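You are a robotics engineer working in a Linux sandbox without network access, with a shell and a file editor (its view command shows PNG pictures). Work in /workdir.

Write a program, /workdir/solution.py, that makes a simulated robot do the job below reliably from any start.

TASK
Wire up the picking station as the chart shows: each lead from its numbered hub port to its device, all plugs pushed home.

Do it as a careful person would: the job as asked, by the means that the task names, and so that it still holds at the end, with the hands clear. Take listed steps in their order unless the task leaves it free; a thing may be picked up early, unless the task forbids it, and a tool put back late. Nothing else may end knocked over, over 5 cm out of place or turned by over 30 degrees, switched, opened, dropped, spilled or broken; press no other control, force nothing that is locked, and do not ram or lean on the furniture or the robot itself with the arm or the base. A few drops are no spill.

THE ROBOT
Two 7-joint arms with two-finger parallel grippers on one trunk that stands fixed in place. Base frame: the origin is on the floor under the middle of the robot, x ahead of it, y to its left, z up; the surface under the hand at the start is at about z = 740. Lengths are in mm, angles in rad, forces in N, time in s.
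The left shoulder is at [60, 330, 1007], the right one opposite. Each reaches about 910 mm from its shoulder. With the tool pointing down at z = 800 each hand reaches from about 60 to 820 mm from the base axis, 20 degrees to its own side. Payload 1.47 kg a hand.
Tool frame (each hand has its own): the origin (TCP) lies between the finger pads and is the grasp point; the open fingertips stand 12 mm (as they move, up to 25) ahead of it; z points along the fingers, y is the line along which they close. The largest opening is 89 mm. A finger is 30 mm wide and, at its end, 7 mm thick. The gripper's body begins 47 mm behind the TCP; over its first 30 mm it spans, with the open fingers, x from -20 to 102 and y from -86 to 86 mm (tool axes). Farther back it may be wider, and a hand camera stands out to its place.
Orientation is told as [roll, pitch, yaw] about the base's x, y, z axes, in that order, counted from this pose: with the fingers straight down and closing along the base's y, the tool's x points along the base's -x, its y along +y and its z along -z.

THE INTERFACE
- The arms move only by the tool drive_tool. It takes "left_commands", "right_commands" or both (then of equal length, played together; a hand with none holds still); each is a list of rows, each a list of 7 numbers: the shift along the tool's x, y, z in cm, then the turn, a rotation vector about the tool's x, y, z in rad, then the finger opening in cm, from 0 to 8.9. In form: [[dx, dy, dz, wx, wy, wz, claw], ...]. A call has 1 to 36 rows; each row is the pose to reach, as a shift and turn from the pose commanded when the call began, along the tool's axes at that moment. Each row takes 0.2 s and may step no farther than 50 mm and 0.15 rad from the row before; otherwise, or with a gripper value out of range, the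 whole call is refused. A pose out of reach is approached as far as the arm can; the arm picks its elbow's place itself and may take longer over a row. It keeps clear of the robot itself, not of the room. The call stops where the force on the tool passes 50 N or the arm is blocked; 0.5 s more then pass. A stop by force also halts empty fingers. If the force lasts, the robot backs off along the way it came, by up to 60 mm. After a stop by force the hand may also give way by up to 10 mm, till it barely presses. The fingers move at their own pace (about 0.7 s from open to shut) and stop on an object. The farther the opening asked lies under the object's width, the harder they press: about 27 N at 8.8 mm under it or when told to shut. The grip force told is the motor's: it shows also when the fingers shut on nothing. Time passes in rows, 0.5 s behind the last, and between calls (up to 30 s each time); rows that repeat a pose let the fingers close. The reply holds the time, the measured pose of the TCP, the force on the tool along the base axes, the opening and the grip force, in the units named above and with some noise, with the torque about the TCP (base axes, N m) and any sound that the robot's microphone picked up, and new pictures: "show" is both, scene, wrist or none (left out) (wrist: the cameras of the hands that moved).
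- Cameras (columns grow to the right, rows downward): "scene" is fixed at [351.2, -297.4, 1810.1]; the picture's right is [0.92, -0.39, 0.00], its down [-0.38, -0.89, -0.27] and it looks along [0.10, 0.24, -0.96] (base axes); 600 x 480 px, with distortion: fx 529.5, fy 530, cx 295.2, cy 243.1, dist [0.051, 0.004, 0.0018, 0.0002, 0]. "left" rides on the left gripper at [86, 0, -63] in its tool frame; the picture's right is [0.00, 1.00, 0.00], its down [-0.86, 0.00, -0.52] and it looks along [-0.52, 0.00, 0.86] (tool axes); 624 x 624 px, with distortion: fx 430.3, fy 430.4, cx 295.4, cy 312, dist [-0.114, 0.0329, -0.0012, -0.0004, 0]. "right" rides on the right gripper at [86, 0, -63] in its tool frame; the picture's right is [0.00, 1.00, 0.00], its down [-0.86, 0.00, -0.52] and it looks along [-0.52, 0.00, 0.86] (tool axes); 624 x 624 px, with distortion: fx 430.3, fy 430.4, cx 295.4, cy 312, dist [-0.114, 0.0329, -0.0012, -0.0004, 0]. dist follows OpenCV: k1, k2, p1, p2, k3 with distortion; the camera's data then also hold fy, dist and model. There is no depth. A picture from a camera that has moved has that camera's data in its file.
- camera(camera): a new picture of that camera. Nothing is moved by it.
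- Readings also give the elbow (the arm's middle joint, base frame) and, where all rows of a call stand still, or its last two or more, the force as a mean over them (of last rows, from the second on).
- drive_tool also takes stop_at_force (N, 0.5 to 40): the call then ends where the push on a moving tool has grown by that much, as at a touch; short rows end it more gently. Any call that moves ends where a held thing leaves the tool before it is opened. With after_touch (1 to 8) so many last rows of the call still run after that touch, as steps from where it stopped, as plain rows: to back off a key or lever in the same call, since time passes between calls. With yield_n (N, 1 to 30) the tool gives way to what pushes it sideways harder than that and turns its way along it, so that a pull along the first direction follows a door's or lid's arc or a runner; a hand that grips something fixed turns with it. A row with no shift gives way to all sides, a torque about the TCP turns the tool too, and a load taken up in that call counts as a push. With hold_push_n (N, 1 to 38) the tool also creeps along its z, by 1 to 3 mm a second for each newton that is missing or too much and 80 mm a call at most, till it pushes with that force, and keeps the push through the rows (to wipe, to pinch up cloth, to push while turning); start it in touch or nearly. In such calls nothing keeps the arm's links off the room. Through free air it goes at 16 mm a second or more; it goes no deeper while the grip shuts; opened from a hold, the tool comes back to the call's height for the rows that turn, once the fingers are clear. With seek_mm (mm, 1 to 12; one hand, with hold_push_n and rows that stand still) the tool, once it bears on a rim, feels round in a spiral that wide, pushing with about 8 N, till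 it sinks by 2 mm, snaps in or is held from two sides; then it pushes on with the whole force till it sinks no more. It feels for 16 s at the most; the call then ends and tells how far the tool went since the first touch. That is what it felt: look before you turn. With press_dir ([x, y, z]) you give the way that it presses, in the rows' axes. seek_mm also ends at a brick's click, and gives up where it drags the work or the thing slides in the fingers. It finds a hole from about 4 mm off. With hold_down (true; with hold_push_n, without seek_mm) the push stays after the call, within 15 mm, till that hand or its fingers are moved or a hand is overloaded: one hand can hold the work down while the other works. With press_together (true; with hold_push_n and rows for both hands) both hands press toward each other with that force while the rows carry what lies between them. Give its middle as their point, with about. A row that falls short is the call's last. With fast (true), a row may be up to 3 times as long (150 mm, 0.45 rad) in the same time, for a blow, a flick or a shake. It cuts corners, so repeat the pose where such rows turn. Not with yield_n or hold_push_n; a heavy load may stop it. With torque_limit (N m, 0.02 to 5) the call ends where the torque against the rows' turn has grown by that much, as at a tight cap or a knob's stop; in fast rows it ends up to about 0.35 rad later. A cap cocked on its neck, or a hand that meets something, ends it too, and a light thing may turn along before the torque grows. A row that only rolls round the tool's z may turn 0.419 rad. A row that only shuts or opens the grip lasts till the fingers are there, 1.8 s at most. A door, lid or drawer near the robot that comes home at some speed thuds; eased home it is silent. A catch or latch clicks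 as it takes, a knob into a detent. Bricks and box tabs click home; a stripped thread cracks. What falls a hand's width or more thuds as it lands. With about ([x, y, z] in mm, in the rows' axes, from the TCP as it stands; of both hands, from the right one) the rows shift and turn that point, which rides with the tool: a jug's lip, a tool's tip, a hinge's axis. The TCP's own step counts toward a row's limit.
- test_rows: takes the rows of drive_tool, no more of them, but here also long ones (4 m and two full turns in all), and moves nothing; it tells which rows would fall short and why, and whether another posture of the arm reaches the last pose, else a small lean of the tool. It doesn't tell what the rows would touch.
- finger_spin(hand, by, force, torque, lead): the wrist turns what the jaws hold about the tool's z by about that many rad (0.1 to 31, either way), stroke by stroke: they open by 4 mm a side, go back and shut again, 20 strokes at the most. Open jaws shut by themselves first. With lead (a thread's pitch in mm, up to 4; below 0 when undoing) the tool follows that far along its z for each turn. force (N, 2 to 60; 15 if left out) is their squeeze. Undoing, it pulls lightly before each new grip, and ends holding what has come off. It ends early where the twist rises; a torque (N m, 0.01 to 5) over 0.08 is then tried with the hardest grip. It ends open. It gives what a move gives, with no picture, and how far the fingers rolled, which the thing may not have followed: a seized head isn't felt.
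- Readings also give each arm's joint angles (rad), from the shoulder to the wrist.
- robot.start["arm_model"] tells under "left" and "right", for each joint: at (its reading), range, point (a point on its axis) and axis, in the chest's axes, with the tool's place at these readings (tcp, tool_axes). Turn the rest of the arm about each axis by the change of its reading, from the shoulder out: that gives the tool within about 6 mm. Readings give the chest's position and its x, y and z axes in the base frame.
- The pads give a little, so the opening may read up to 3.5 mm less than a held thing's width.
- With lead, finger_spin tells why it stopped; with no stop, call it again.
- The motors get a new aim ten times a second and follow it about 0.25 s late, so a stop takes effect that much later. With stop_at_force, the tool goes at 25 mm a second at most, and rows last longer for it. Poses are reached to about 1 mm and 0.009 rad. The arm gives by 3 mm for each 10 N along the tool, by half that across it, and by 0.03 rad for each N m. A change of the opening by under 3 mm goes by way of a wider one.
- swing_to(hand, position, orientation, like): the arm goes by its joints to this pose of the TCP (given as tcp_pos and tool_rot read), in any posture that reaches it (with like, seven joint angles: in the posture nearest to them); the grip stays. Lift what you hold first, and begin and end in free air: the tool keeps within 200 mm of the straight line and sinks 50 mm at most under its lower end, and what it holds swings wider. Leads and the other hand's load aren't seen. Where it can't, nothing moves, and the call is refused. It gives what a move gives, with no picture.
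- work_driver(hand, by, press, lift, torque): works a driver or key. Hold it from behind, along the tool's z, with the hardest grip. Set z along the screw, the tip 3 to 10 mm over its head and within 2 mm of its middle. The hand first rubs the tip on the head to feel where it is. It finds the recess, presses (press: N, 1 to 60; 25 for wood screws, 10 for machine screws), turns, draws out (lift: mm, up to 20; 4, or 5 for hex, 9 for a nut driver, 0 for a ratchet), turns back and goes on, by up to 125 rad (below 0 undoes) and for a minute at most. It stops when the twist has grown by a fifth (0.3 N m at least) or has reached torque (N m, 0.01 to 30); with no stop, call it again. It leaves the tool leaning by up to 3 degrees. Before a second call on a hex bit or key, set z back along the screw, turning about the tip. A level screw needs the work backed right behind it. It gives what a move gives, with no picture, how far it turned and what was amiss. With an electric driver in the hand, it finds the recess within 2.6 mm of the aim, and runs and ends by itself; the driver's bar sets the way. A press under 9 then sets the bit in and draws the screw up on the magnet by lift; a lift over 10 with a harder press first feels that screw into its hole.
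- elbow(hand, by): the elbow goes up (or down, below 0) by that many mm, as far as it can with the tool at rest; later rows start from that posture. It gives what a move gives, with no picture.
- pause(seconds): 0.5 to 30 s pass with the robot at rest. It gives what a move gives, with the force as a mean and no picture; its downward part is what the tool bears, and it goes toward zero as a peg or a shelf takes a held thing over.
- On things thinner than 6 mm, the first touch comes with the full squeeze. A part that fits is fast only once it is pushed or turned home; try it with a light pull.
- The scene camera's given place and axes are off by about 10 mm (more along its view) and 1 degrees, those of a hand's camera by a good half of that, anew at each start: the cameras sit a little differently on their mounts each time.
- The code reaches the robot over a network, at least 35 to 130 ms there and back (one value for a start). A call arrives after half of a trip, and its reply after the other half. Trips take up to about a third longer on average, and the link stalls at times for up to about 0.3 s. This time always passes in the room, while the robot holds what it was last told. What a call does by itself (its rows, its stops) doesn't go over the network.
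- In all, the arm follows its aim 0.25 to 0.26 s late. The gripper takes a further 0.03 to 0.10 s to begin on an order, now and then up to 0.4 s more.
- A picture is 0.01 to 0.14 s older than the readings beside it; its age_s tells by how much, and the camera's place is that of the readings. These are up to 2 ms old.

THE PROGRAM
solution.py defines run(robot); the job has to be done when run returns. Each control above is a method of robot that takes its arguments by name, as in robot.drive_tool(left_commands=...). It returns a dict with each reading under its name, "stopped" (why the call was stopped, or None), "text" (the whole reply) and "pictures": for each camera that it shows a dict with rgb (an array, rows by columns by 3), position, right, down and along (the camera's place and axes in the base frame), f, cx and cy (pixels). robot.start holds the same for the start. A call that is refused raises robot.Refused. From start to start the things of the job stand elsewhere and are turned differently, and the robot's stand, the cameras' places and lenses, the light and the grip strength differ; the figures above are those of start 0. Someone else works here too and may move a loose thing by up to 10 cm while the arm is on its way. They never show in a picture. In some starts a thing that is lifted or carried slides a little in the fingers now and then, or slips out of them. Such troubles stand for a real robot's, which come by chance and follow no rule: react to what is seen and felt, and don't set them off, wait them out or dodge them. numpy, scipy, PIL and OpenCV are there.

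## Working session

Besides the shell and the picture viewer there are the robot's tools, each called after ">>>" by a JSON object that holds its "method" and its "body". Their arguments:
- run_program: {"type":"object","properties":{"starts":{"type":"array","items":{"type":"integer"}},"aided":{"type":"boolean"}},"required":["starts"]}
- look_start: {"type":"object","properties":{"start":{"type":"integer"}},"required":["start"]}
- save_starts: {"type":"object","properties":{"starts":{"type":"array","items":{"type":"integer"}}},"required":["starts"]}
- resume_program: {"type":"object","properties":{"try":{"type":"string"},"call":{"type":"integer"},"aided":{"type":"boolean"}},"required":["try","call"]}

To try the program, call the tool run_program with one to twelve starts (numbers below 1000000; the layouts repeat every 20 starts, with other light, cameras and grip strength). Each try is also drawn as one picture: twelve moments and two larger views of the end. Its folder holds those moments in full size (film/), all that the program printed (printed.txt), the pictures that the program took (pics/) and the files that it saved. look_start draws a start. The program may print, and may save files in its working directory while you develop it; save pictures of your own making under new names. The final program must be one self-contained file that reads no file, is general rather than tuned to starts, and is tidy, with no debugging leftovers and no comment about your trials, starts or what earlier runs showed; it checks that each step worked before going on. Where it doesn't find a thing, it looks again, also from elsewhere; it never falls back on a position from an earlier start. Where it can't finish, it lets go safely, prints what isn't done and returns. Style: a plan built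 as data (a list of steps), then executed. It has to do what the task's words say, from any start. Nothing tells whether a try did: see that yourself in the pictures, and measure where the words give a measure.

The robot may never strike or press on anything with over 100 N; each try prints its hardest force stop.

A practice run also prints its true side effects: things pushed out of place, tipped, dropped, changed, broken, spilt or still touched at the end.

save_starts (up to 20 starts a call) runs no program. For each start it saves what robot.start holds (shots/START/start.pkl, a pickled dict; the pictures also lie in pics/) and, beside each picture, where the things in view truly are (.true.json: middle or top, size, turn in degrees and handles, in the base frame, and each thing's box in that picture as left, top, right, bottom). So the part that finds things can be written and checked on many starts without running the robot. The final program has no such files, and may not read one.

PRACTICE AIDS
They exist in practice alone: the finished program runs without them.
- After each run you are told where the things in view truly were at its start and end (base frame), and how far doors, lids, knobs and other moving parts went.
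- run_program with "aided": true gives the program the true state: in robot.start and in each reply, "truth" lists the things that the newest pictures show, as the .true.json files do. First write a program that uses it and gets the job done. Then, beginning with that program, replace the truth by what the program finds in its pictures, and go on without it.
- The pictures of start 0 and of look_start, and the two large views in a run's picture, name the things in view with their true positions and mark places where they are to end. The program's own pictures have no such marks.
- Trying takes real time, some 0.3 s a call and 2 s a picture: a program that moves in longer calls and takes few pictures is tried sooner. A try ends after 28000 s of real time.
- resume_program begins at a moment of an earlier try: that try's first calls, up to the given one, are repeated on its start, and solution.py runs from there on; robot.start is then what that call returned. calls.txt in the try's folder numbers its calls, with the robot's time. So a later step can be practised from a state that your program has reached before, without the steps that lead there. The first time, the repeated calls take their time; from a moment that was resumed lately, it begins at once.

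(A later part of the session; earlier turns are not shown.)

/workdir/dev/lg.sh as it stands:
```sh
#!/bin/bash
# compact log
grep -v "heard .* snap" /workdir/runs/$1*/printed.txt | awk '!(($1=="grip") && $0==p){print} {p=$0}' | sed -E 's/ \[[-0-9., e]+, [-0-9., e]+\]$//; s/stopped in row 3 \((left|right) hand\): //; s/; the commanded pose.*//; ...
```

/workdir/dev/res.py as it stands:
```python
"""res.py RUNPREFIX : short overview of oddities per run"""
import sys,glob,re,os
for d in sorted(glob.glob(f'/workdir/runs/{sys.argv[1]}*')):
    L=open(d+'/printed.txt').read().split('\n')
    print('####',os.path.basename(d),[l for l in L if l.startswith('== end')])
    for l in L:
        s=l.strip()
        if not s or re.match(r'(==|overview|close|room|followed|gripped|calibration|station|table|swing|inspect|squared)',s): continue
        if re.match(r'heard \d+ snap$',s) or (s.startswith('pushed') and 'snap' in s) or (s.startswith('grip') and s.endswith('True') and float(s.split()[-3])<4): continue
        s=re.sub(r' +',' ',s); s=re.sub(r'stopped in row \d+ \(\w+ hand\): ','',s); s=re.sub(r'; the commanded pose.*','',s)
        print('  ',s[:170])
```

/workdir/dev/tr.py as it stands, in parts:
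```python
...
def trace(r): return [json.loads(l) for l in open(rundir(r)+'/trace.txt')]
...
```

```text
== inspect () call 313 t 818.7
== inspect () call 313 t 818.7
== park () call 313 t 818.7
== end () call 315 t 824.3

start 152: the program ran to its end; ended at 1752 s after 732 calls; force stops 0; side effects: none; picture: runs/032_start152/film.png
truly, at the start (base frame, mm): blue lead middle [376.0, 194.0, 742.0]; blue plug middle [285.0, 114.0, 746.0], turned 144.0 degrees; blue plug middle [320.0, 87.0, 746.0], turned 142.0 degrees; red lead middle [389.0, 269.0, 745.0]; red plug middle [425.0, 151.0, 747.0], turned -152.0 degrees; red plug middle [476.0, 183.0, 747.0], turned -146.0 degrees; green lead middle [378.0, -100.0, 742.0]; green plug middle [322.0, -211.0, 746.0], turned 169.0 degrees; green plug middle [378.0, -224.0, 747.0], turned 167.0 degrees; orange lead middle [402.0, -118.0, 743.0]; orange plug middle [421.0, 2.0, 747.0], turned -20.0 degrees; orange plug middle [461.0, -14.0, 746.0], turned -23.0 degrees; white lead middle [281.0, -418.0, 742.0]; white plug middle [296.0, -296.0, 746.0], turned -17.0 degrees; white plug middle [338.0, -309.0, 746.0], turned -17.0 degrees; yellow lead middle [422.0, -425.0, 742.0]
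truly, at the end (base frame, mm): blue lead middle [457.0, 129.0, 768.0]; blue plug middle [531.0, -31.0, 785.0], turned -90.0 degrees; blue plug middle [530.0, 285.0, 785.0], turned -90.0 degrees; red lead middle [426.0, 100.0, 759.0]; red plug middle [531.0, 15.0, 785.0], turned -90.0 degrees; red plug middle [531.0, 195.0, 785.0], turned -90.0 degrees; green lead middle [470.0, -150.0, 762.0]; green plug middle [330.0, -118.0, 748.0], turned -142.0 degrees; green plug middle [533.0, -77.0, 785.0], turned -90.0 degrees; orange lead middle [417.0, -235.0, 761.0]; orange plug middle [531.0, -169.0, 785.0], turned -90.0 degrees; orange plug middle [531.0, -305.0, 785.0], turned -90.0 degrees; white lead middle [436.0, -259.0, 768.0]; white plug middle [533.0, -123.0, 785.0], turned -90.0 degrees; white plug middle [533.0, -395.0, 785.0], turned -90.0 degrees; yellow lead middle [438.0, -350.0, 763.0]
n: row 1 (row 1: the arm would meet the robot's body; short by 37.0 mm and 0.0 rad)"]
   ! 722 ["right hand out of reach, approached as far as the arm can: row 1 (row 1: the arm would meet the robot's body; short by 24.0 mm and 0.0 rad)"]
  swing right [ 325.1  -157.9   829.2     0.95   -0.01   -0.22] [-2.1   1.73  1.08  2.96 -1.55  0.82 -2.24]
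   ! 723 ["right hand out of reach, approached as far as the arm can: row 1 (row 1: the arm would meet the robot's body; short by 33.0 mm and 0.0 rad)"]
the right hand does not come up from the table
   ! 724 ["right hand out of reach, approached as far as the arm can: row 1 (row 1: the arm would meet the robot's body; short by 37.0 mm and 0.0 rad)"]
   ! 725 ["right hand out of reach, approached as far as the arm can: row 1 (row 1: the arm would meet the robot's body; short by 23.0 mm and 0.0 rad)"]
  swing right [ 325.1  -157.9   829.2     0.95   -0.01   -0.22] [-2.1   1.73  1.08  2.96 -1.55  0.82 -2.24]
   ! 726 ["right hand out of reach, approached as far as the arm can: row 1 (row 1: the arm would meet the robot's body; short by 35.0 mm and 0.0 rad)"]
the right hand does not come up from the table
== park () call 726 t 1747.5
   ! 727 ["right hand out of reach, approached as far as the arm can: row 1 (row 1: the arm would meet the robot's body; short by 37.0 mm and 0.0 rad)"]
   ! 728 ["right hand out of reach, approached as far as the arm can: row 1 (row 1: the arm would meet the robot's body; short by 23.0 mm and 0.0 rad)"]
  swing right [ 325.1  -157.9   829.2     0.95   -0.01   -0.22] [-2.1   1.73  1.08  2.96 -1.55  0.82 -2.24]
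   ! 729 ["right hand out of reach, approached as far as the arm can: row 1 (row 1: the arm would meet the robot's body; short by 35.0 mm and 0.0 rad)"]
the right hand does not come up from the table
   ! 730 ["right hand out of reach, approached as far as the arm can: row 1 (row 1: the arm would meet the robot's body; short by 36.0 mm and 0.0 rad)"]
   ! 731 ["right hand out of reach, approached as far as the arm can: row 1 (row 1: the arm would meet the robot's body; short by 24.0 mm and 0.0 rad)"]
  swing right [ 325.1  -157.9   829.2     0.95   -0.01   -0.22] [-2.1   1.73  1.08  2.96 -1.55  0.82 -2.24]
   ! 732 ["right hand out of reach, approached as far as the arm can: row 1 (row 1: the arm would meet the robot's body; short by 34.0 mm and 0.0 rad)"]
the right hand does not come up from the table
== end () call 732 t 1752.3
Not done: the green lead is not plugged into ARM LINK
```

```bash
cd /workdir/dev; python3 res.py 032 | cut -c1-200 | grep -v "^ *! 7\|^ *! 6\|^ *! 5" | uniq | head -120
```

```text
#### 032_start134 ['== end () call 236 t 658.9']
#### 032_start135 ['== end () call 252 t 688.4']
   grip HUB 4 right sides (-6.5, 0) 27.0 [ 422.56 -239.27 767.46 0. 0. -1.52] 0.99 0.99 False
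   lay aside at [-242.63 -73.71 6.5 ] 1.6201693616054749 0
#### 032_start136 ['== end () call 232 t 672.0']
   pushed [-1.98 0.24 -1. 0.01 -0.01 0. ] [ 1.5 1.6 -0.2] None True
   sought [ 1.82 1.04 2. 0.03 -0.05 -0.01] [-8. 0.87 0.02] snap it sank and bears again, or is held from two sides
#### 032_start137 ['== end () call 287 t 789.4']
   grip SIGNAL LAMP right ends (4, 19.2) 50 [ 538.19 -249.89 768.02 0. 0.17 -2.94] 1.61 5.61 False
   pushed [-10.5 -0.28 -1. 0. -0. -0. ] [-2.7 -0.7 2.5] None True
   sought [ 2.9 -0.28 0.9 0.01 -0.05 -0. ] [-8.53 -0.36 3.16] snap it sank and bears again, or is held from two sides
   grip BIN CAMERA left boot (-31, 0) 12 [406.47 224.11 766.04 0. 0. 1.49] 1.9 5.9 False
   lay aside at [-190.65 302.27 6.5 ] 4.6308204380072375 0
#### 032_start138 ['== end () call 256 t 729.6']
   grip FORCE SENSOR right sides (8, 0) 27.0 [ 419.35 -383.45 767.87 0. -0.17 -1.24] 1.96 1.96 False
   lay aside at [-211.46 -174.09 6.5 ] 1.9056484219254166 0
#### 032_start139 ['== end () call 235 t 677.4']
   grip SIGNAL LAMP right ends (4, 19.2) 50 [ 495. -277.58 768.11 0. 0.17 -2.71] 1.46 5.46 False
   grip ARM LINK right sides (-6.5, 0) 27.0 [ 353.35 -228.4 770.44 0. 0. 1.56] 0.92 0.92 False
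   lay aside at [-202.07 -35.43 6.5 ] -1.4991313090897627 0
   grip BIN CAMERA left sides (-6.5, 0) 27.0 [355.8 145.01 770.44 0. 0. 1.78] 5.85 7.2 True
#### 032_start145 ['== end () call 319 t 828.8']
   grip SIGNAL LAMP right ends (4, 19.2) 50 [ 491.66 -302.55 768.1 0. 0.17 -3.05] 1.43 5.43 False
   pushed [-7.66 0.28 -1.78 -0. -0.01 0. ] [-1. 0.6 -0.3] None True
   sought [ 4.64 0.38 4.02 0.04 -0.16 -0.02] [-9.27 0.62 1.61] snap it sank and bears again, or is held from two sides
   pushed [-10.58 -0.2 0.3 -0. -0. 0. ] [-0.3 -2.2 1.5] None True
   sought [ 2.22 -0.4 1. 0. -0.04 0.01] [-7.36 -2.09 2.59] snap it sank and bears again, or is held from two sides
   grip GRIPPER DRIVE left ends (4, 19.2) 50 [481.54 215.09 765.93 0. 0. 0.35] 4.62 8.62 False
   lay aside at [-142.88 301.6 6.5 ] 0.00012778660778505404 0
   pressed again HUB 5 True [ 0.38 0.05 0.28 0. -0.01 -0. ] [-1.3 -0.5 0.7]
   pressed again WRIST CAMERA True [ 0.32 -0.15 -0.12 0. -0. 0. ] [-1.3 0.4 -0.4]
#### 032_start146 ['== end () call 315 t 824.3']
   grip ARM LINK right boot (-31, 0) 12 [ 279.24 -189.84 766.25 0. 0. 1.92] 2.38 2.38 False
   lay aside at [-214.27 31.6 6.5 ] 5.059613673674082 0
   grip HUB 5 right sides (8, 0) 27.0 [338.92 -68.2 767.75 0. 0. -1.81] 1.64 5.64 False
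   lay aside at [-137.08 24.82 6.5 ] 1.3277672322998613 0
   grip BIN CAMERA left boot (-31, 0) 12 [273.6 87.53 766.25 0. 0. 1.1 ] 1.81 5.81 False
   lay aside at [-224.25 141.13 6.5 ] 4.242337404743891 0
   grip GRIPPER DRIVE left ends (4, 19.2) 50 [392.37 148.18 766.05 0. 0. 0.04] 4.42 8.42 False
   lay aside at [-100.55 252.08 6.5 ] 4.756886896184887 0
#### 032_start152 ['== end () call 732 t 1752.3']
   grip ARM LINK right sides (17, 0) 23 [ 372.95 -238.61 770.37 0. 0. 1.35] 2.47 2.47 False
   lay aside at [-237.18 -12.81 6.5 ] 0.00018468962140436696 0
   lay aside at [-133.2 108.78 6.5 ] 1.0756464570095206 0
   grip GRIPPER DRIVE left ends (4, 19.2) 50 [494.93 194.51 765.87 0. 0. 0.35] 4.68 8.68 False
   lay aside at [-128.3 260.89 6.5 ] 1.5001846896214044 0
   first {'green': 'HUB 3'}
   grip HUB 3 right boot (-31, 0) 12 [ 319.6 -162.41 768.05 0. 0.17 -2.34] 3.19 7.19 False
   lay aside at [-243.27 -32.9 6.5 ] 3.9434324322608405 0
   first {'green': 'HUB 3'}
   first {'green': 'ARM LINK'}
   lay aside at [-227.49 -54.38 6.5 ] 3.3460695387947887 0.95
   first {'green': 'ARM LINK'}
   lay aside at [-227.19 -51.38 6.5 ] 3.1723375129605382 -0.95
   first {'green': 'ARM LINK'}
   lay aside at [-226.39 -42.05 6.5 ] 2.972784364322049 0.95
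   first {'green': 'ARM LINK'}
   lay aside at [-226.55 -49.83 6.5 ] 2.9905723443743746 -0.95
   first {'green': 'ARM LINK'}
   lay aside at [-224.72 -39.64 6.5 ] 3.011904260666574 0.95
   first {'green': 'ARM LINK'}
   lay aside at [-226.74 -45.86 6.5 ] 3.011081054524678 -0.95
   first {'green': 'ARM LINK'}
   lay aside at [-223.52 -35.77 6.5 ] 2.984465676629004 0.95
   first {'green': 'ARM LINK'}
   lay aside at [-224.12 -42.43 6.5 ] 2.972596221952674 -0.95
   first {'green': 'ARM LINK'}
   lay aside at [-220.17 -29.31 6.5 ] 2.9100500529519935 0.95
   first {'green': 'ARM LINK'}
   lay aside at [-223.07 -37.26 6.5 ] 2.9415061886615526 -0.95
   first {'green': 'ARM LINK'}
   lay aside at [-219.32 -26.99 6.5 ] 2.923110607381129 0.95
   first {'green': 'ARM LINK'}
   lay aside at [-221.81 -34.1 6.5 ] 2.918047638522694 -0.95
   first {'green': 'ARM LINK'}
   lay aside at [-217.19 -23.34 6.5 ] 2.90130424895881 0.95
   first {'green': 'ARM LINK'}
   lay aside at [-220.36 -30.3 6.5 ] 2.918407575385756 -0.95
   first {'green': 'ARM LINK'}
   lay aside at [-217.76 -22.3 6.5 ] 2.847296725373164 0.95
   first {'green': 'ARM LINK'}
   lay aside at [-220.48 -28.91 6.5 ] 2.8970090728796363 -0.95
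   first {'green': 'ARM LINK'}
   lay aside at [-217.24 -18.97 6.5 ] 2.8116093234947734 0.95
   first {'green': 'ARM LINK'}
   lay aside at [-218.62 -26. 6.5 ] 2.925700461217944 -0.95
   the right hand does not come up from the table
   Not done: the green lead is not plugged into ARM LINK
```

```bash
cd /workdir/dev; ./lg.sh 032_start152 170 | awk '/== make_room \(.green/{f=1} f' | head -75; echo ...; ./lg.sh 032_start152 220 | grep -n -B12 -m1 "robot's body" | tail -16
```

```text
== make_room ('green',) call 246 t 686.6
 room #247 
== wire ('green', ('HUB 3', 'ARM LINK')) call 247 t 688.2
 overview #250 gr[-242.6, -82.6]h-136m0.18 gr[-245.1, -111.8]h-146m0.19
 close #253 gr[-243.2, -82.9]h-134m0.11 gr[-245.5, -112.1]h-146m0.13
 followed 253 {'white': [149, 287], 'orange': [228]} 19.3
 first {'green': 'HUB 3'}
 overview #254 gr[-242.4, -82.4]h-135m0.16 gr[-244.8, -111.5]h-145m0.20
 close #257 gr[-243.3, -82.9]h-134m0.10 gr[-245.6, -112.2]h-146m0.12
 followed 257 {'white': [152, 286], 'orange': [228]} 18.5
 first {'green': 'HUB 3'}
 grip HUB 3 right boot (-31, 0) 12 [ 319.6 -162.41 768.05 0. 0.17 -2.34] 3.19 7.19 False
 gripped [-0.5 -0.59 0.35 0. 0. 0. ] 7.6 [ 0.1 0.22 -0.13]
 lay aside at [-243.27 -32.9 6.5 ] 3.9434324322608405 0
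 overview #269 gr[-246.2, -33.8]h-146m0.13 gr[-246.5, -112.1]h-146m0.13
 close #273 gr[-245.0, -33.9]h-143m0.12 gr[-246.3, -112.4]h-143m0.14
 followed 273 {'white': [172, 289], 'orange': [244]} 18.3
 first {'green': 'HUB 3'}
 grip HUB 3 right sides (-6.5, 0) 27.0 [ 304.08 -129.14 767.57 0. 0. -2.5 ] 1.3 2.83 True
 gripped [-0.28 -0.06 -0.57 -0. 0. -0. ] 17.0 [0.17 0.03 0.08]
 pushed [ 1.37 -0.3 -0.7 -0.01 0. 0. ] [-1.8 -1. -0.3] snap True
 overview #285 gr[-250.2, -96.5]h-168m0.34
 overview #286 gr[-250.3, -96.3]h-162m0.37
 overview #287 gr[-250.5, -92.6]h-174m0.26
 close #290 gr[-247.3, -94.1, 8.5]r-1.53p0.01h-168m0.10
 followed 290 {'white': [130, 320], 'orange': [118], 'yellow': [206]} 30.6
 first {'green': 'ARM LINK'}
 overview #291 gr[-250.7, -95.9]h-168m0.33
 close #294 gr[-247.5, -94.4, 8.5]r-1.54p0.02h-168m0.10
 followed 294 {'white': [136, 301], 'orange': [129]} 32.2
 first {'green': 'ARM LINK'}
 grip ARM LINK right sides (-6.5, 0) 27.0 [ 302.42 -192.24 769.65 0. 0.02 -2.94] 1.22 3.11 True
 gripped [0.08 0.04 0.45 0. 0. 0. ] 13.2 [-0.03 -0.05 0.46]
 lay aside at [-227.49 -54.38 6.5 ] 3.3460695387947887 0.95
 overview #306 gr[-231.0, -62.7]h-178m0.34
 overview #307 gr[-230.6, -63.8]h-176m0.33
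 overview #308 gr[-230.7, -59.3]h175m0.28
 close #311 gr[-227.2, -61.4, 8.7]r-1.56p0.05h-178m0.13
 followed 311 {'white': [120], 'orange': [126], 'yellow': [130, 202]} 29.3
 first {'green': 'ARM LINK'}
 grip ARM LINK right sides (-6.5, 0) 27.0 [ 322.22 -160.32 770.02 0. -0.05 0.03] 0.76 2.64 True
 gripped [ 0.08 0.22 -0.42 -0.01 -0.01 -0. ] 12.8 [ 0.07 0.17 -0.03]
 lay aside at [-227.19 -51.38 6.5 ] 3.1723375129605382 -0.95
 overview #326 gr[-229.1, -43.6]h172m0.33
 overview #327 gr[-229.4, -44.0]h173m0.34
 overview #329 gr[-229.6, -43.7]h173m0.33
 overview #333 gr[-230.0, -43.8]h173m0.33
 overview #334 
 overview #336 
 close #341 gr[-226.4, -42.0, 9.2]r1.57p0.02h170m0.13
 followed 341 {'white': [132], 'orange': [153], 'yellow': [159]} 36.8
 first {'green': 'ARM LINK'}
 grip ARM LINK right sides (-6.5, 0) 27.0 [ 323.4 -142.16 770.43 -0. -0.02 -0.17] 0.81 2.7 True
 gripped [-0.2 -0.04 0.27 0. -0. -0. ] 13.1 [-0.03 0.1 0.05]
 lay aside at [-226.39 -42.05 6.5 ] 2.972784364322049 0.95
 overview #354 gr[-230.2, -52.1]h173m0.33
 overview #355 gr[-230.1, -52.1]h175m0.32
 close #359 gr[-226.5, -49.8, 8.7]r1.54p0.03h171m0.14
 followed 359 {'white': [132], 'orange': [151], 'yellow': [146, 157]} 40.2
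 first {'green': 'ARM LINK'}
 grip ARM LINK right sides (-6.5, 0) 27.0 [ 323.03 -149.8 769.94 0. -0.03 -0.15] 0.79 2.67 True
 gripped [ 0.27 0.1 -0.34 0. 0. -0. ] 13.5 [ 0.07 -0.13 0.12]
 lay aside at [-226.55 -49.83 6.5 ] 2.9905723443743746 -0.95
 overview #371 gr[-227.4, -41.2]h175m0.34
 overview #372 gr[-223.4, -40.0]h7m0.34
 overview #374 gr[-227.8, -41.3]h174m0.32
 close #378 gr[-224.7, -39.6, 8.6]r1.57p0.04h173m0.12
 followed 378 {'white': [133], 'orange': [158]} 37.9
 first {'green': 'ARM LINK'}
 grip ARM LINK right sides (-6.5, 0) 27.0 [ 324.78 -139.48 769.94 -0. -0.04 -0.13] 0.81 2.7 True
 gripped [-0.08 0.08 0.06 -0. 0. 0. ] 13.0 [0.02 0.18 0.6 ]
 lay aside at [-224.72 -39.64 6.5 ] 3.011904260666574 0.95
 overview #394 gr[-230.0, -47.8]h175m0.32
 close #398 gr[-226.7, -45.9, 8.7]r1.55p0.04h173m0.14
 followed 398 {'white': [132], 'orange': [150]} 34.9
...
262- first {'green': 'ARM LINK'}
263- grip ARM LINK right sides (-6.5, 0) 27.0 [ 332.38 -123.3 769.57 0. 0. -0.29] 0.89 2.77 True
264- gripped [ 0.02 0.3 -0.97 -0. 0. 0. ] 13.2 [-0.09 -0.05 0.17]
265- lay aside at [-217.76 -22.3 6.5 ] 2.847296725373164 0.95
266- overview #608 gr[-223.7, -31.0]h169m0.32
267- close #612 gr[-220.5, -28.9, 8.4]r-1.57p-0.01h166m0.12
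268- followed 612 {'white': [133], 'orange': [159]} 37.8
269- first {'green': 'ARM LINK'}
270- grip ARM LINK right sides (-6.5, 0) 27.0 [ 329.89 -129.64 769.41 0. 0.01 -0.24] 0.87 2.76 True
271- gripped [-0.39 0.24 0.29 0. -0.01 -0. ] 13.2 [-0.27 -0.12 0.26]
272- lay aside at [-220.48 -28.91 6.5 ] 2.8970090728796363 -0.95
273-== inspect () call 624 t 1595.7
274: ! 625 ["right row 3 (row 3: the arm would meet the robot's body; short by 9.0 mm and 0.07 rad)"]
```

```bash
cd /workdir/dev; python3 tr.py pics 032_start152 470 273 285 288 290 306 309 311 341; python3 tr.py 032_start152 295 305 | cut -c1-200; python3 tr.py 032_start152 314 325 | cut -c1-200; python3 - <<'E'
from tr import *
for t in trace('032_start152'):
    if 613<=t['n']<=632: print(t['n'],t['name'],t['side'],t['rows'],t.get('tcp_pos'),t.get('tool_rot'),t.get('joint angles'),(t['stopped'] or '')[:40])
E
```

```text
295 r 20 829.2 [302.4, -191.7, 874.9] [-0.002, 0.014, -2.939] F [0.8, 0.5, 0.6] T [-0.02, 0.04, 0.0] w 27.3 el [-59.8, -335.0, 1279.4] {} 
296 r 10 833.5 [301.3, -191.4, 789.9] [-0.002, 0.014, -2.935] F [0.2, 0.0, -0.2] T [-0.01, -0.01, 0.0] w 27.3 el [17.4, -316.6, 1300.9] {'stop_at_force': 10} 
297 r 2 834.5 [302.0, -192.2, 790.1] [-0.002, 0.014, -2.935] F [-0.2, 0.0, 0.4] T [0.02, 0.02, -0.03] w 27.3 el [17.4, -316.6, 1300.9] {} 
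298 r 6 836.3 [302.4, -192.3, 770.0] [0.004, 0.017, -2.936] F [0.1, 0.6, 0.0] T [-0.02, -0.01, 0.01] w 27.3 el [48.6, -310.1, 1303.3] {'stop_at_force': 6} 
299 r 2 837.5 [302.5, -192.2, 770.1] [0.003, 0.019, -2.936] F [0.6, -0.2, 0.0] T [-0.01, -0.04, 0.05] w 13.2 el [49.6, -311.5, 1302.3] {} 
300 r 11 842.0 [319.4, -135.4, 793.9] [0.953, 0.007, -2.93] F [0.8, -0.7, 0.4] T [0.03, 0.0, -0.03] w 13.2 el [228.1, -236.9, 1233.6] {'stop_at_force': 6} 
301 r 2 843.4 [318.8, -135.4, 778.0] [0.951, 0.0, -2.934] F [-0.7, -0.1, 0.2] T [-0.02, -0.07, 0.03] w 13.2 el [236.4, -233.2, 1228.6] {'stop_at_force': 4} 
302 r 3 844.6 [319.1, -135.3, 769.4] [0.951, -0.002, -2.939] F [-0.1, 0.0, -0.5] T [0.02, 0.02, 0.0] w 13.2 el [240.8, -232.3, 1223.3] {'stop_at_force': 3} 
303 r 2 845.8 [319.3, -135.6, 769.7] [0.953, -0.002, -2.939] F [1.0, 0.1, 1.7] T [-0.04, 0.02, -0.02] w 20.9 el [240.8, -232.3, 1223.3] {} 
304 r 3 847.1 [316.6, -121.2, 780.2] [0.951, -0.002, -2.938] F [0.4, -0.4, 0.6] T [-0.02, -0.02, -0.02] w 21.3 el [238.5, -225.0, 1220.7] {'stop_at_force': 6} 
305 r 4 851.2 [316.1, -120.7, 856.7] [0.951, -0.002, -2.939] F [0.2, 0.5, 0.6] T [0.02, -0.03, -0.02] w 21.3 el [196.4, -249.4, 1260.8] {'stop_at_force': 4} 
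314 r 2 873.5 [321.1, -160.8, 789.1] [0.006, -0.051, 0.028] F [-0.2, 0.0, 0.5] T [-0.01, 0.01, -0.01] w 26.6 el [53.8, -316.0, 1303.2] {} 
315 r 2 874.5 [321.1, -160.8, 790.0] [-0.007, -0.045, 0.028] F [-0.3, -0.2, 0.0] T [0.0, 0.0, -0.02] w 26.6 el [55.3, -318.8, 1303.3] {} 
316 r 6 876.3 [321.2, -160.6, 769.8] [0.004, -0.047, 0.028] F [-1.6, -0.5, 0.9] T [0.0, 0.03, 0.03] w 26.6 el [79.4, -310.3, 1302.8] {'stop_at_force': 6} 
317 r 2 877.4 [322.4, -160.2, 769.6] [0.004, -0.047, 0.028] F [0.3, 0.2, 0.3] T [0.0, -0.01, 0.01] w 26.6 el [79.4, -310.3, 1302.8] {} 
318 r 2 878.9 [322.3, -160.1, 769.6] [-0.005, -0.051, 0.028] F [-0.3, -0.1, 0.3] T [0.01, -0.01, -0.01] w 12.8 el [82.7, -308.8, 1303.8] {} 
319 r 11 882.7 [323.8, -166.9, 794.5] [0.951, -0.002, 0.03] F [-0.5, 0.3, -0.2] T [0.0, -0.01, 0.01] w 12.8 el [69.2, -605.5, 1125.2] {'stop_at_force': 6} 
320 r 2 884.0 [324.0, -167.5, 777.3] [0.951, -0.002, 0.03] F [0.7, 0.1, -1.0] T [-0.02, -0.01, -0.04] w 12.8 el [85.0, -602.8, 1116.6] {'stop_at_force': 4} 
321 r 3 885.2 [323.9, -167.3, 769.7] [0.95, -0.002, 0.03] F [0.4, 0.0, 0.6] T [-0.01, 0.02, 0.03] w 12.8 el [82.2, -608.2, 1100.4] {'stop_at_force': 3} 
322 r 2 886.4 [324.2, -167.3, 769.9] [0.949, -0.002, 0.023] F [0.7, 0.3, 0.3] T [-0.01, -0.02, -0.02] w 21.4 el [80.0, -611.0, 1103.7] {} 
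323 r 4 887.8 [324.8, -181.2, 781.3] [0.949, -0.004, 0.023] F [0.5, 0.5, 0.1] T [0.01, 0.0, -0.03] w 21.4 el [44.0, -615.3, 1078.7] {'stop_at_force': 6} 
324 r 4 891.8 [323.6, -181.0, 854.6] [0.949, -0.002, 0.025] F [0.1, -0.4, -0.9] T [-0.01, -0.03, -0.01] w 21.4 el [-4.4, -613.3, 1067.4] {'stop_at_force': 4} 
325 r 22 896.8 [451.0, -162.9, 978.1] [0.148, -0.003, -2.66] F [0.0, 0.0, -1.2] T [0.03, 0.0, -0.02] w 88.1 el [64.7, -326.1, 1306.6] {} 
613 drive_tool right 2 [331.6, -128.8, 873.9] [-0.004, 0.011, -0.245] [0.56, -0.302, 0.075, 2.635, 0.04, 0.817, -2.293] 
614 drive_tool right 10 [328.9, -130.0, 789.2] [-0.002, 0.011, -0.245] [0.557, -0.07, 0.082, 2.724, 0.026, 0.496, -2.281] 
615 drive_tool right 2 [328.9, -129.9, 789.3] [0.0, 0.011, -0.244] [0.557, -0.07, 0.082, 2.724, 0.026, 0.496, -2.281] 
616 drive_tool right 2 [328.9, -129.9, 789.3] [-0.002, 0.011, -0.244] [0.557, -0.07, 0.082, 2.724, 0.026, 0.496, -2.281] 
617 drive_tool right 5 [329.5, -129.4, 769.6] [0.003, 0.004, -0.245] [0.555, 0.0, 0.084, 2.733, 0.012, 0.407, -2.269] 
618 drive_tool right 2 [329.5, -129.4, 769.7] [0.003, 0.004, -0.245] [0.555, 0.0, 0.084, 2.733, 0.012, 0.407, -2.269] 
619 drive_tool right 11 [324.1, -145.9, 795.1] [0.96, -0.003, -0.246] [1.58, -0.983, -1.976, 3.075, -0.321, -0.148, -3.081] 
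620 drive_tool right 2 [325.2, -147.0, 778.7] [0.948, -0.002, -0.246] [1.667, -0.991, -2.077, 3.047, -0.37, -0.197, -3.081] 
621 drive_tool right 3 [325.4, -145.8, 769.8] [0.946, -0.002, -0.248] [1.721, -1.009, -2.14, 3.03, -0.401, -0.23, -3.081] 
622 drive_tool right 2 [325.2, -145.7, 770.0] [0.948, -0.002, -0.246] [1.721, -1.009, -2.138, 3.032, -0.401, -0.23, -3.081] 
623 drive_tool right 3 [320.5, -160.2, 780.0] [0.946, -0.002, -0.246] [1.564, -0.979, -2.079, 3.061, -0.442, -0.124, -3.07] 
624 drive_tool right 4 [321.7, -161.3, 855.0] [0.946, -0.002, -0.248] [1.14, -1.059, -1.674, 3.108, -0.672, 0.215, -2.676] 
625 drive_tool right 23 [325.7, -197.3, 878.4] [0.85, -0.004, -0.551] [0.787, -1.463, -1.684, 3.163, -1.424, 0.642, -1.927] 
626 drive_tool right 4 [326.9, -196.6, 999.8] [0.848, -0.003, -0.552] [1.031, -1.768, -1.005, 3.007, -0.942, 0.995, -1.693] 
627 swing_to right 0 [380.8, -509.8, 1080.3] [0.002, 0.0, 3.14] [-0.511, -0.375, 0.002, 2.089, 0.0, 1.428, -0.508] 
628 drive_tool left 11 [460.2, 196.3, 899.0] [-0.005, 0.3, -3.138] [0.023, -0.241, 0.337, 2.59, -0.066, 0.501, 0.421] 
629 drive_tool left 10 [378.2, 509.3, 1078.4] [0.002, -0.004, 3.14] [-0.171, -0.398, -0.274, 2.094, -0.106, 1.436, -0.41] 
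630 drive_tool right 14 [454.8, -26.9, 900.8] [-0.002, 0.301, -3.14] [-0.454, 0.11, 1.176, 2.26, -0.489, 0.663, 1.07] 
631 drive_tool right 5 [461.2, -169.4, 899.3] [-0.002, 0.301, -3.142] [-0.393, -0.276, 0.824, 2.55, 0.157, 0.51, 0.311] 
632 drive_tool right 7 [458.8, -396.9, 901.4] [-0.002, 0.301, -3.142] [-0.422, -0.311, 0.253, 2.651, 0.267, 0.51, -0.386] 
```

View /workdir/v/a.png

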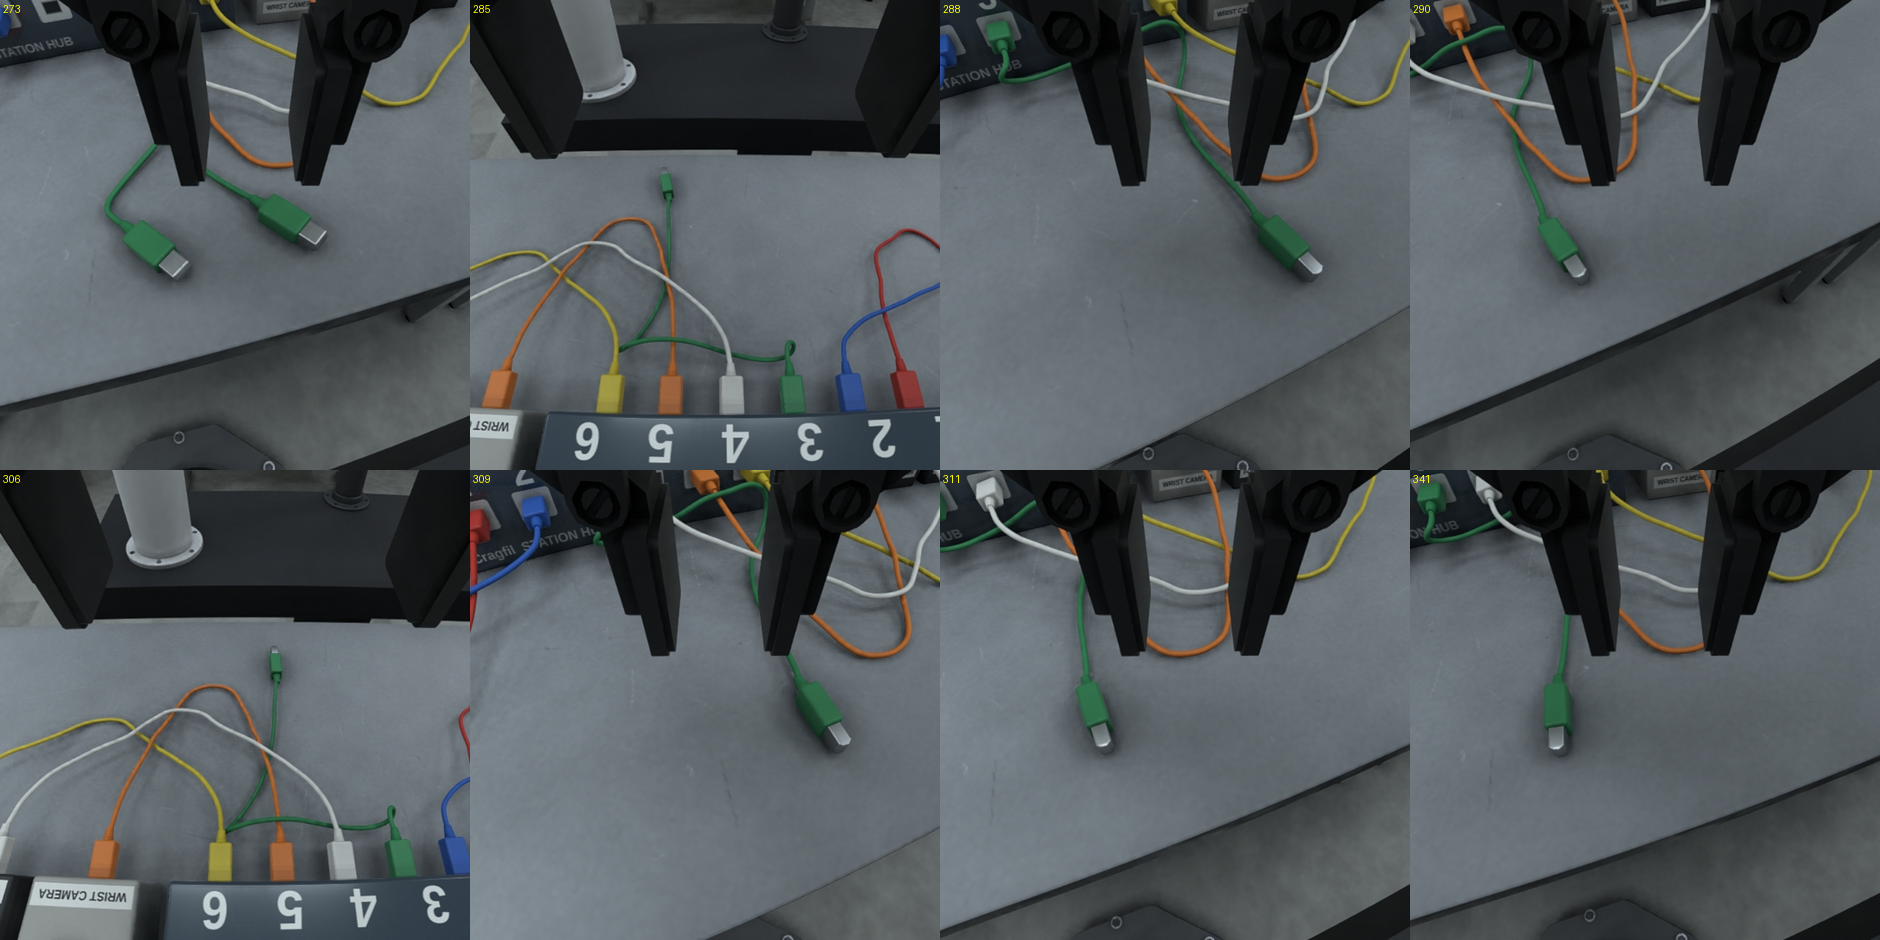

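```bash
cd /workdir/dev; ls -d ../runs/*start{12,32,52,72,92,112,132,152} 2>/dev/null; for r in 027_start112 028_start112 029_start112; do echo "#### $r"; ./lg.sh $r 130 | grep -vE "^ *(overview|close|room|gripped|inspect|swing)|== inspect|no loose" | head -42; done
```

```text
../runs/015_start52
../runs/016_start52
../runs/017_start72
../runs/023_start112
../runs/027_start112
../runs/028_start112
../runs/029_start112
../runs/031_start132
../runs/032_start152
#### 027_start112
== wire ('green', ('HUB 3', 'ARM LINK')) call 231 t 575.0
 followed 238 {'white': [186, 322], 'orange': [246]} 21.3
 tug 222 right [-65.99 -41.21 25.6 ] [-234.68 92.83 39.6 ] 5.795518293192071
 pinched [ 1.88 1.38 9.33 0. -0. -0. ] 0.0 [0.38 0.38 2.41]
 tugged [ 170.47 -132.78 -4.67 0. -0. -0. ] 0.0 [0.38 0.38 2.41]
 followed 251 {'white': [191, 321], 'orange': [236]} 19.2
 tug 233 right [-73.84 -43.6 25.6 ] [-228.69 114.55 39.6 ] 6.113943688853022
 pinched [-0.78 -0.53 8.53 0. -0.01 0. ] 0.0 [0.9 0.41 1.28]
 tugged [ 153.96 -158.79 -5.47 0. -0.01 0. ] 0.0 [0.9 0.41 1.28]
 followed 264 {'white': [182, 326], 'orange': [227]} 22.6
 tug 245 right [-77.48 -49.26 25.6 ] [-232.38 124.34 39.6 ] 6.233477035735441
 pinched [-0.13 -0.28 8.33 0.01 0. 0. ] 0.0 [1.19 0.63 1.79]
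 tugged [ 154.64 -173.99 -5.67 0.01 0. 0. ] 0.0 [1.19 0.63 1.79]
 followed 278 {'white': [174, 326], 'orange': [217]} 22.2
 grip ARM LINK right ends (4, 19.2) 50 [ 316.63 -247.55 768.91 0. 0.25 -0.98] 7.34 11.34 False
 lay aside at [-197.79 -34.81 6.5 ] -1.5007261439550474 0
 ! 284 ['stopped in row 11 (right hand): the held thing left the tool
green lead: the right hand did not get to [ 372.67 -134.97 795.9 0. 0.25 0.07]: stopped in row 11 (right hand): the held thing lef
 followed 293 {'white': [178, 293], 'orange': [210]} 20.7
 grip ARM LINK right ends (4, 19.2) 50 [ 316.41 -158.39 765.97 0. 0. 2.1 ] 4.55 8.55 False
 lay aside at [-213.65 -49.93 6.5 ] 3.671282922653134 0
 followed 311 {'white': [165, 320]} 21.8
 grip HUB 3 right sides (-6.5, 0) 22 [ 339.87 -106.22 771.18 0.2 -0.17 -2.78] 3.15 4.68 True
 pushed [-8.01 0.2 -1.06 0.01 0.01 0. ] [ 3.6 2.4 -3.3] None True
 sought [ 3.99 1.4 1.94 -0.01 0.13 -0.03] [-11.65 0.42 2.08] snap it sank and bears again, or is held from two sides
 followed 333 {'white': [171, 287], 'orange': [207]} 21.2
 grip ARM LINK left sides (-6.5, 0) 27.0 [ 327.87 -141.07 767.67 0. 0. 0.58] 1.55 3.04 True
 pushed [ 2.21 -0.12 0.2 -0.01 -0.02 -0. ] [-18.62 2.16 7.49] snap True
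 pressed again HUB 3 True [ 0.44 0.07 -0.47 -0. -0. 0. ] [0.1 1.5 0.3]
 pressed again HUB 4 True [-0.53 0.07 1.33 -0. -0.01 -0. ] [-1.1 0.3 0.9]
== park () call 375 t 957.0
== end () call 377 t 963.6
#### 028_start112
== wire ('green', ('HUB 3', 'ARM LINK')) call 231 t 575.0
 followed 238 {'white': [186, 322], 'orange': [247]} 21.3
 tug 10.4 left [-134.8 -55.73 25.6 ] [-243.96 252.92 39.6 ] -2.7578062295404107
 pinched [ 0.7 -0.45 1.53 0. -0. -0. ] 1.5 [0.09 0.17 0.18]
 tugged [-0.37 -0.17 0.63 0. 0. 0. ] 1.5 [ 0.5 -0.6 0.1]
 heard 248 thud, thud
== wire ('green', ('HUB 3', 'ARM LINK')) call 266 t 670.3
== make_room ('green',) call 288 t 723.5
== wire ('green', ('HUB 3', 'ARM LINK')) call 290 t 729.5
== wire ('green', ('HUB 3', 'ARM LINK')) call 308 t 774.1
== make_room ('green',) call 330 t 825.8
== wire ('green', ('HUB 3', 'ARM LINK')) call 332 t 831.0
== wire ('green', ('HUB 3', 'ARM LINK')) call 350 t 874.0
== make_room ('green',) call 372 t 928.7
== wire ('green', ('HUB 3', 'ARM LINK')) call 374 t 934.9
== wire ('green', ('HUB 3', 'ARM LINK')) call 392 t 981.9
== park () call 414 t 1033.8
== end () call 416 t 1039.7
Not done: the green lead is not plugged into HUB 3
Not done: the green lead is not plugged into ARM LINK
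#### 029_start112
== wire ('green', ('HUB 3', 'ARM LINK')) call 231 t 575.0
 followed 238 {'white': [187, 321], 'orange': [246]} 20.5
 first {'green': 'HUB 3'}
 followed 242 {'white': [182, 320], 'orange': [240]} 20.4
 first {'green': 'HUB 3'}
 grip HUB 3 right boot (-31, 0) 12 [ 319.14 -180.87 768.15 0. 0.17 -2.29] 3.94 7.94 False
green lead: the fingers did not get down beside the plug
 followed 252 {'white': [148, 287], 'orange': [225]} 21.9
 tug 12.6 left [-135.14 -56.9 25.6 ] [-150.44 294.42 39.6 ] -2.7990976218095684
 pinched [ 0.04 -1.07 -0.77 0. -0. 0. ] 4.0 [0.14 0.04 0.34]
 tugged [ 0.68 -0.41 0.23 0. -0.01 0. ] 4.0 [ 0.2 -0.3 -0.8]
 followed 270 None 21.9
 grip ARM LINK right sides (-6.5, 0) 27.0 [418.69 -93.13 767.67 0. 0. 2.2 ] 1.18 3.06 True
 pushed [ 1.27 0.71 0.3 0.01 -0.01 0.01] [-15.82 -6.24 7.05] snap True
 followed 286 {'red': [200], 'blue': [205, 346]} 26.6
 grip HUB 3 left sides (-6.5, 0) 27.0 [284.43 195.11 767.67 0. 0. 0.2 ] 0.62 2.44 True
 pushed [ 1.73 -0.05 0.1 -0.01 -0.01 -0. ] [-15.64 5.05 6.45] snap True
 pressed again GRIPPER DRIVE True [ 1.24 -0.19 0.93 -0. -0. -0. ] [-0.8 -0.9 1.8]
 pressed again WRIST CAMERA True [-1.4 0.01 0.93 0. -0.01 -0. ] [-1.9 -2.3 0.7]
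== park () call 326 t 840.3
== end () call 328 t 846.1
```

```bash
cd /workdir/runs; grep -c -E "^  (first|tug )" 02[0-3]*/printed.txt 03*/printed.txt | grep -v ":0"; cd ../dev; python3 tr.py pics 031_start132 620 231 241 258 277; cp ../v/a.png ../v/b.png; python3 tr.py pics 032_start152 620 250 269 285
```

```text
023_start112/printed.txt:1
030_start123/printed.txt:1
031_start132/printed.txt:3
032_start152/printed.txt:22
```

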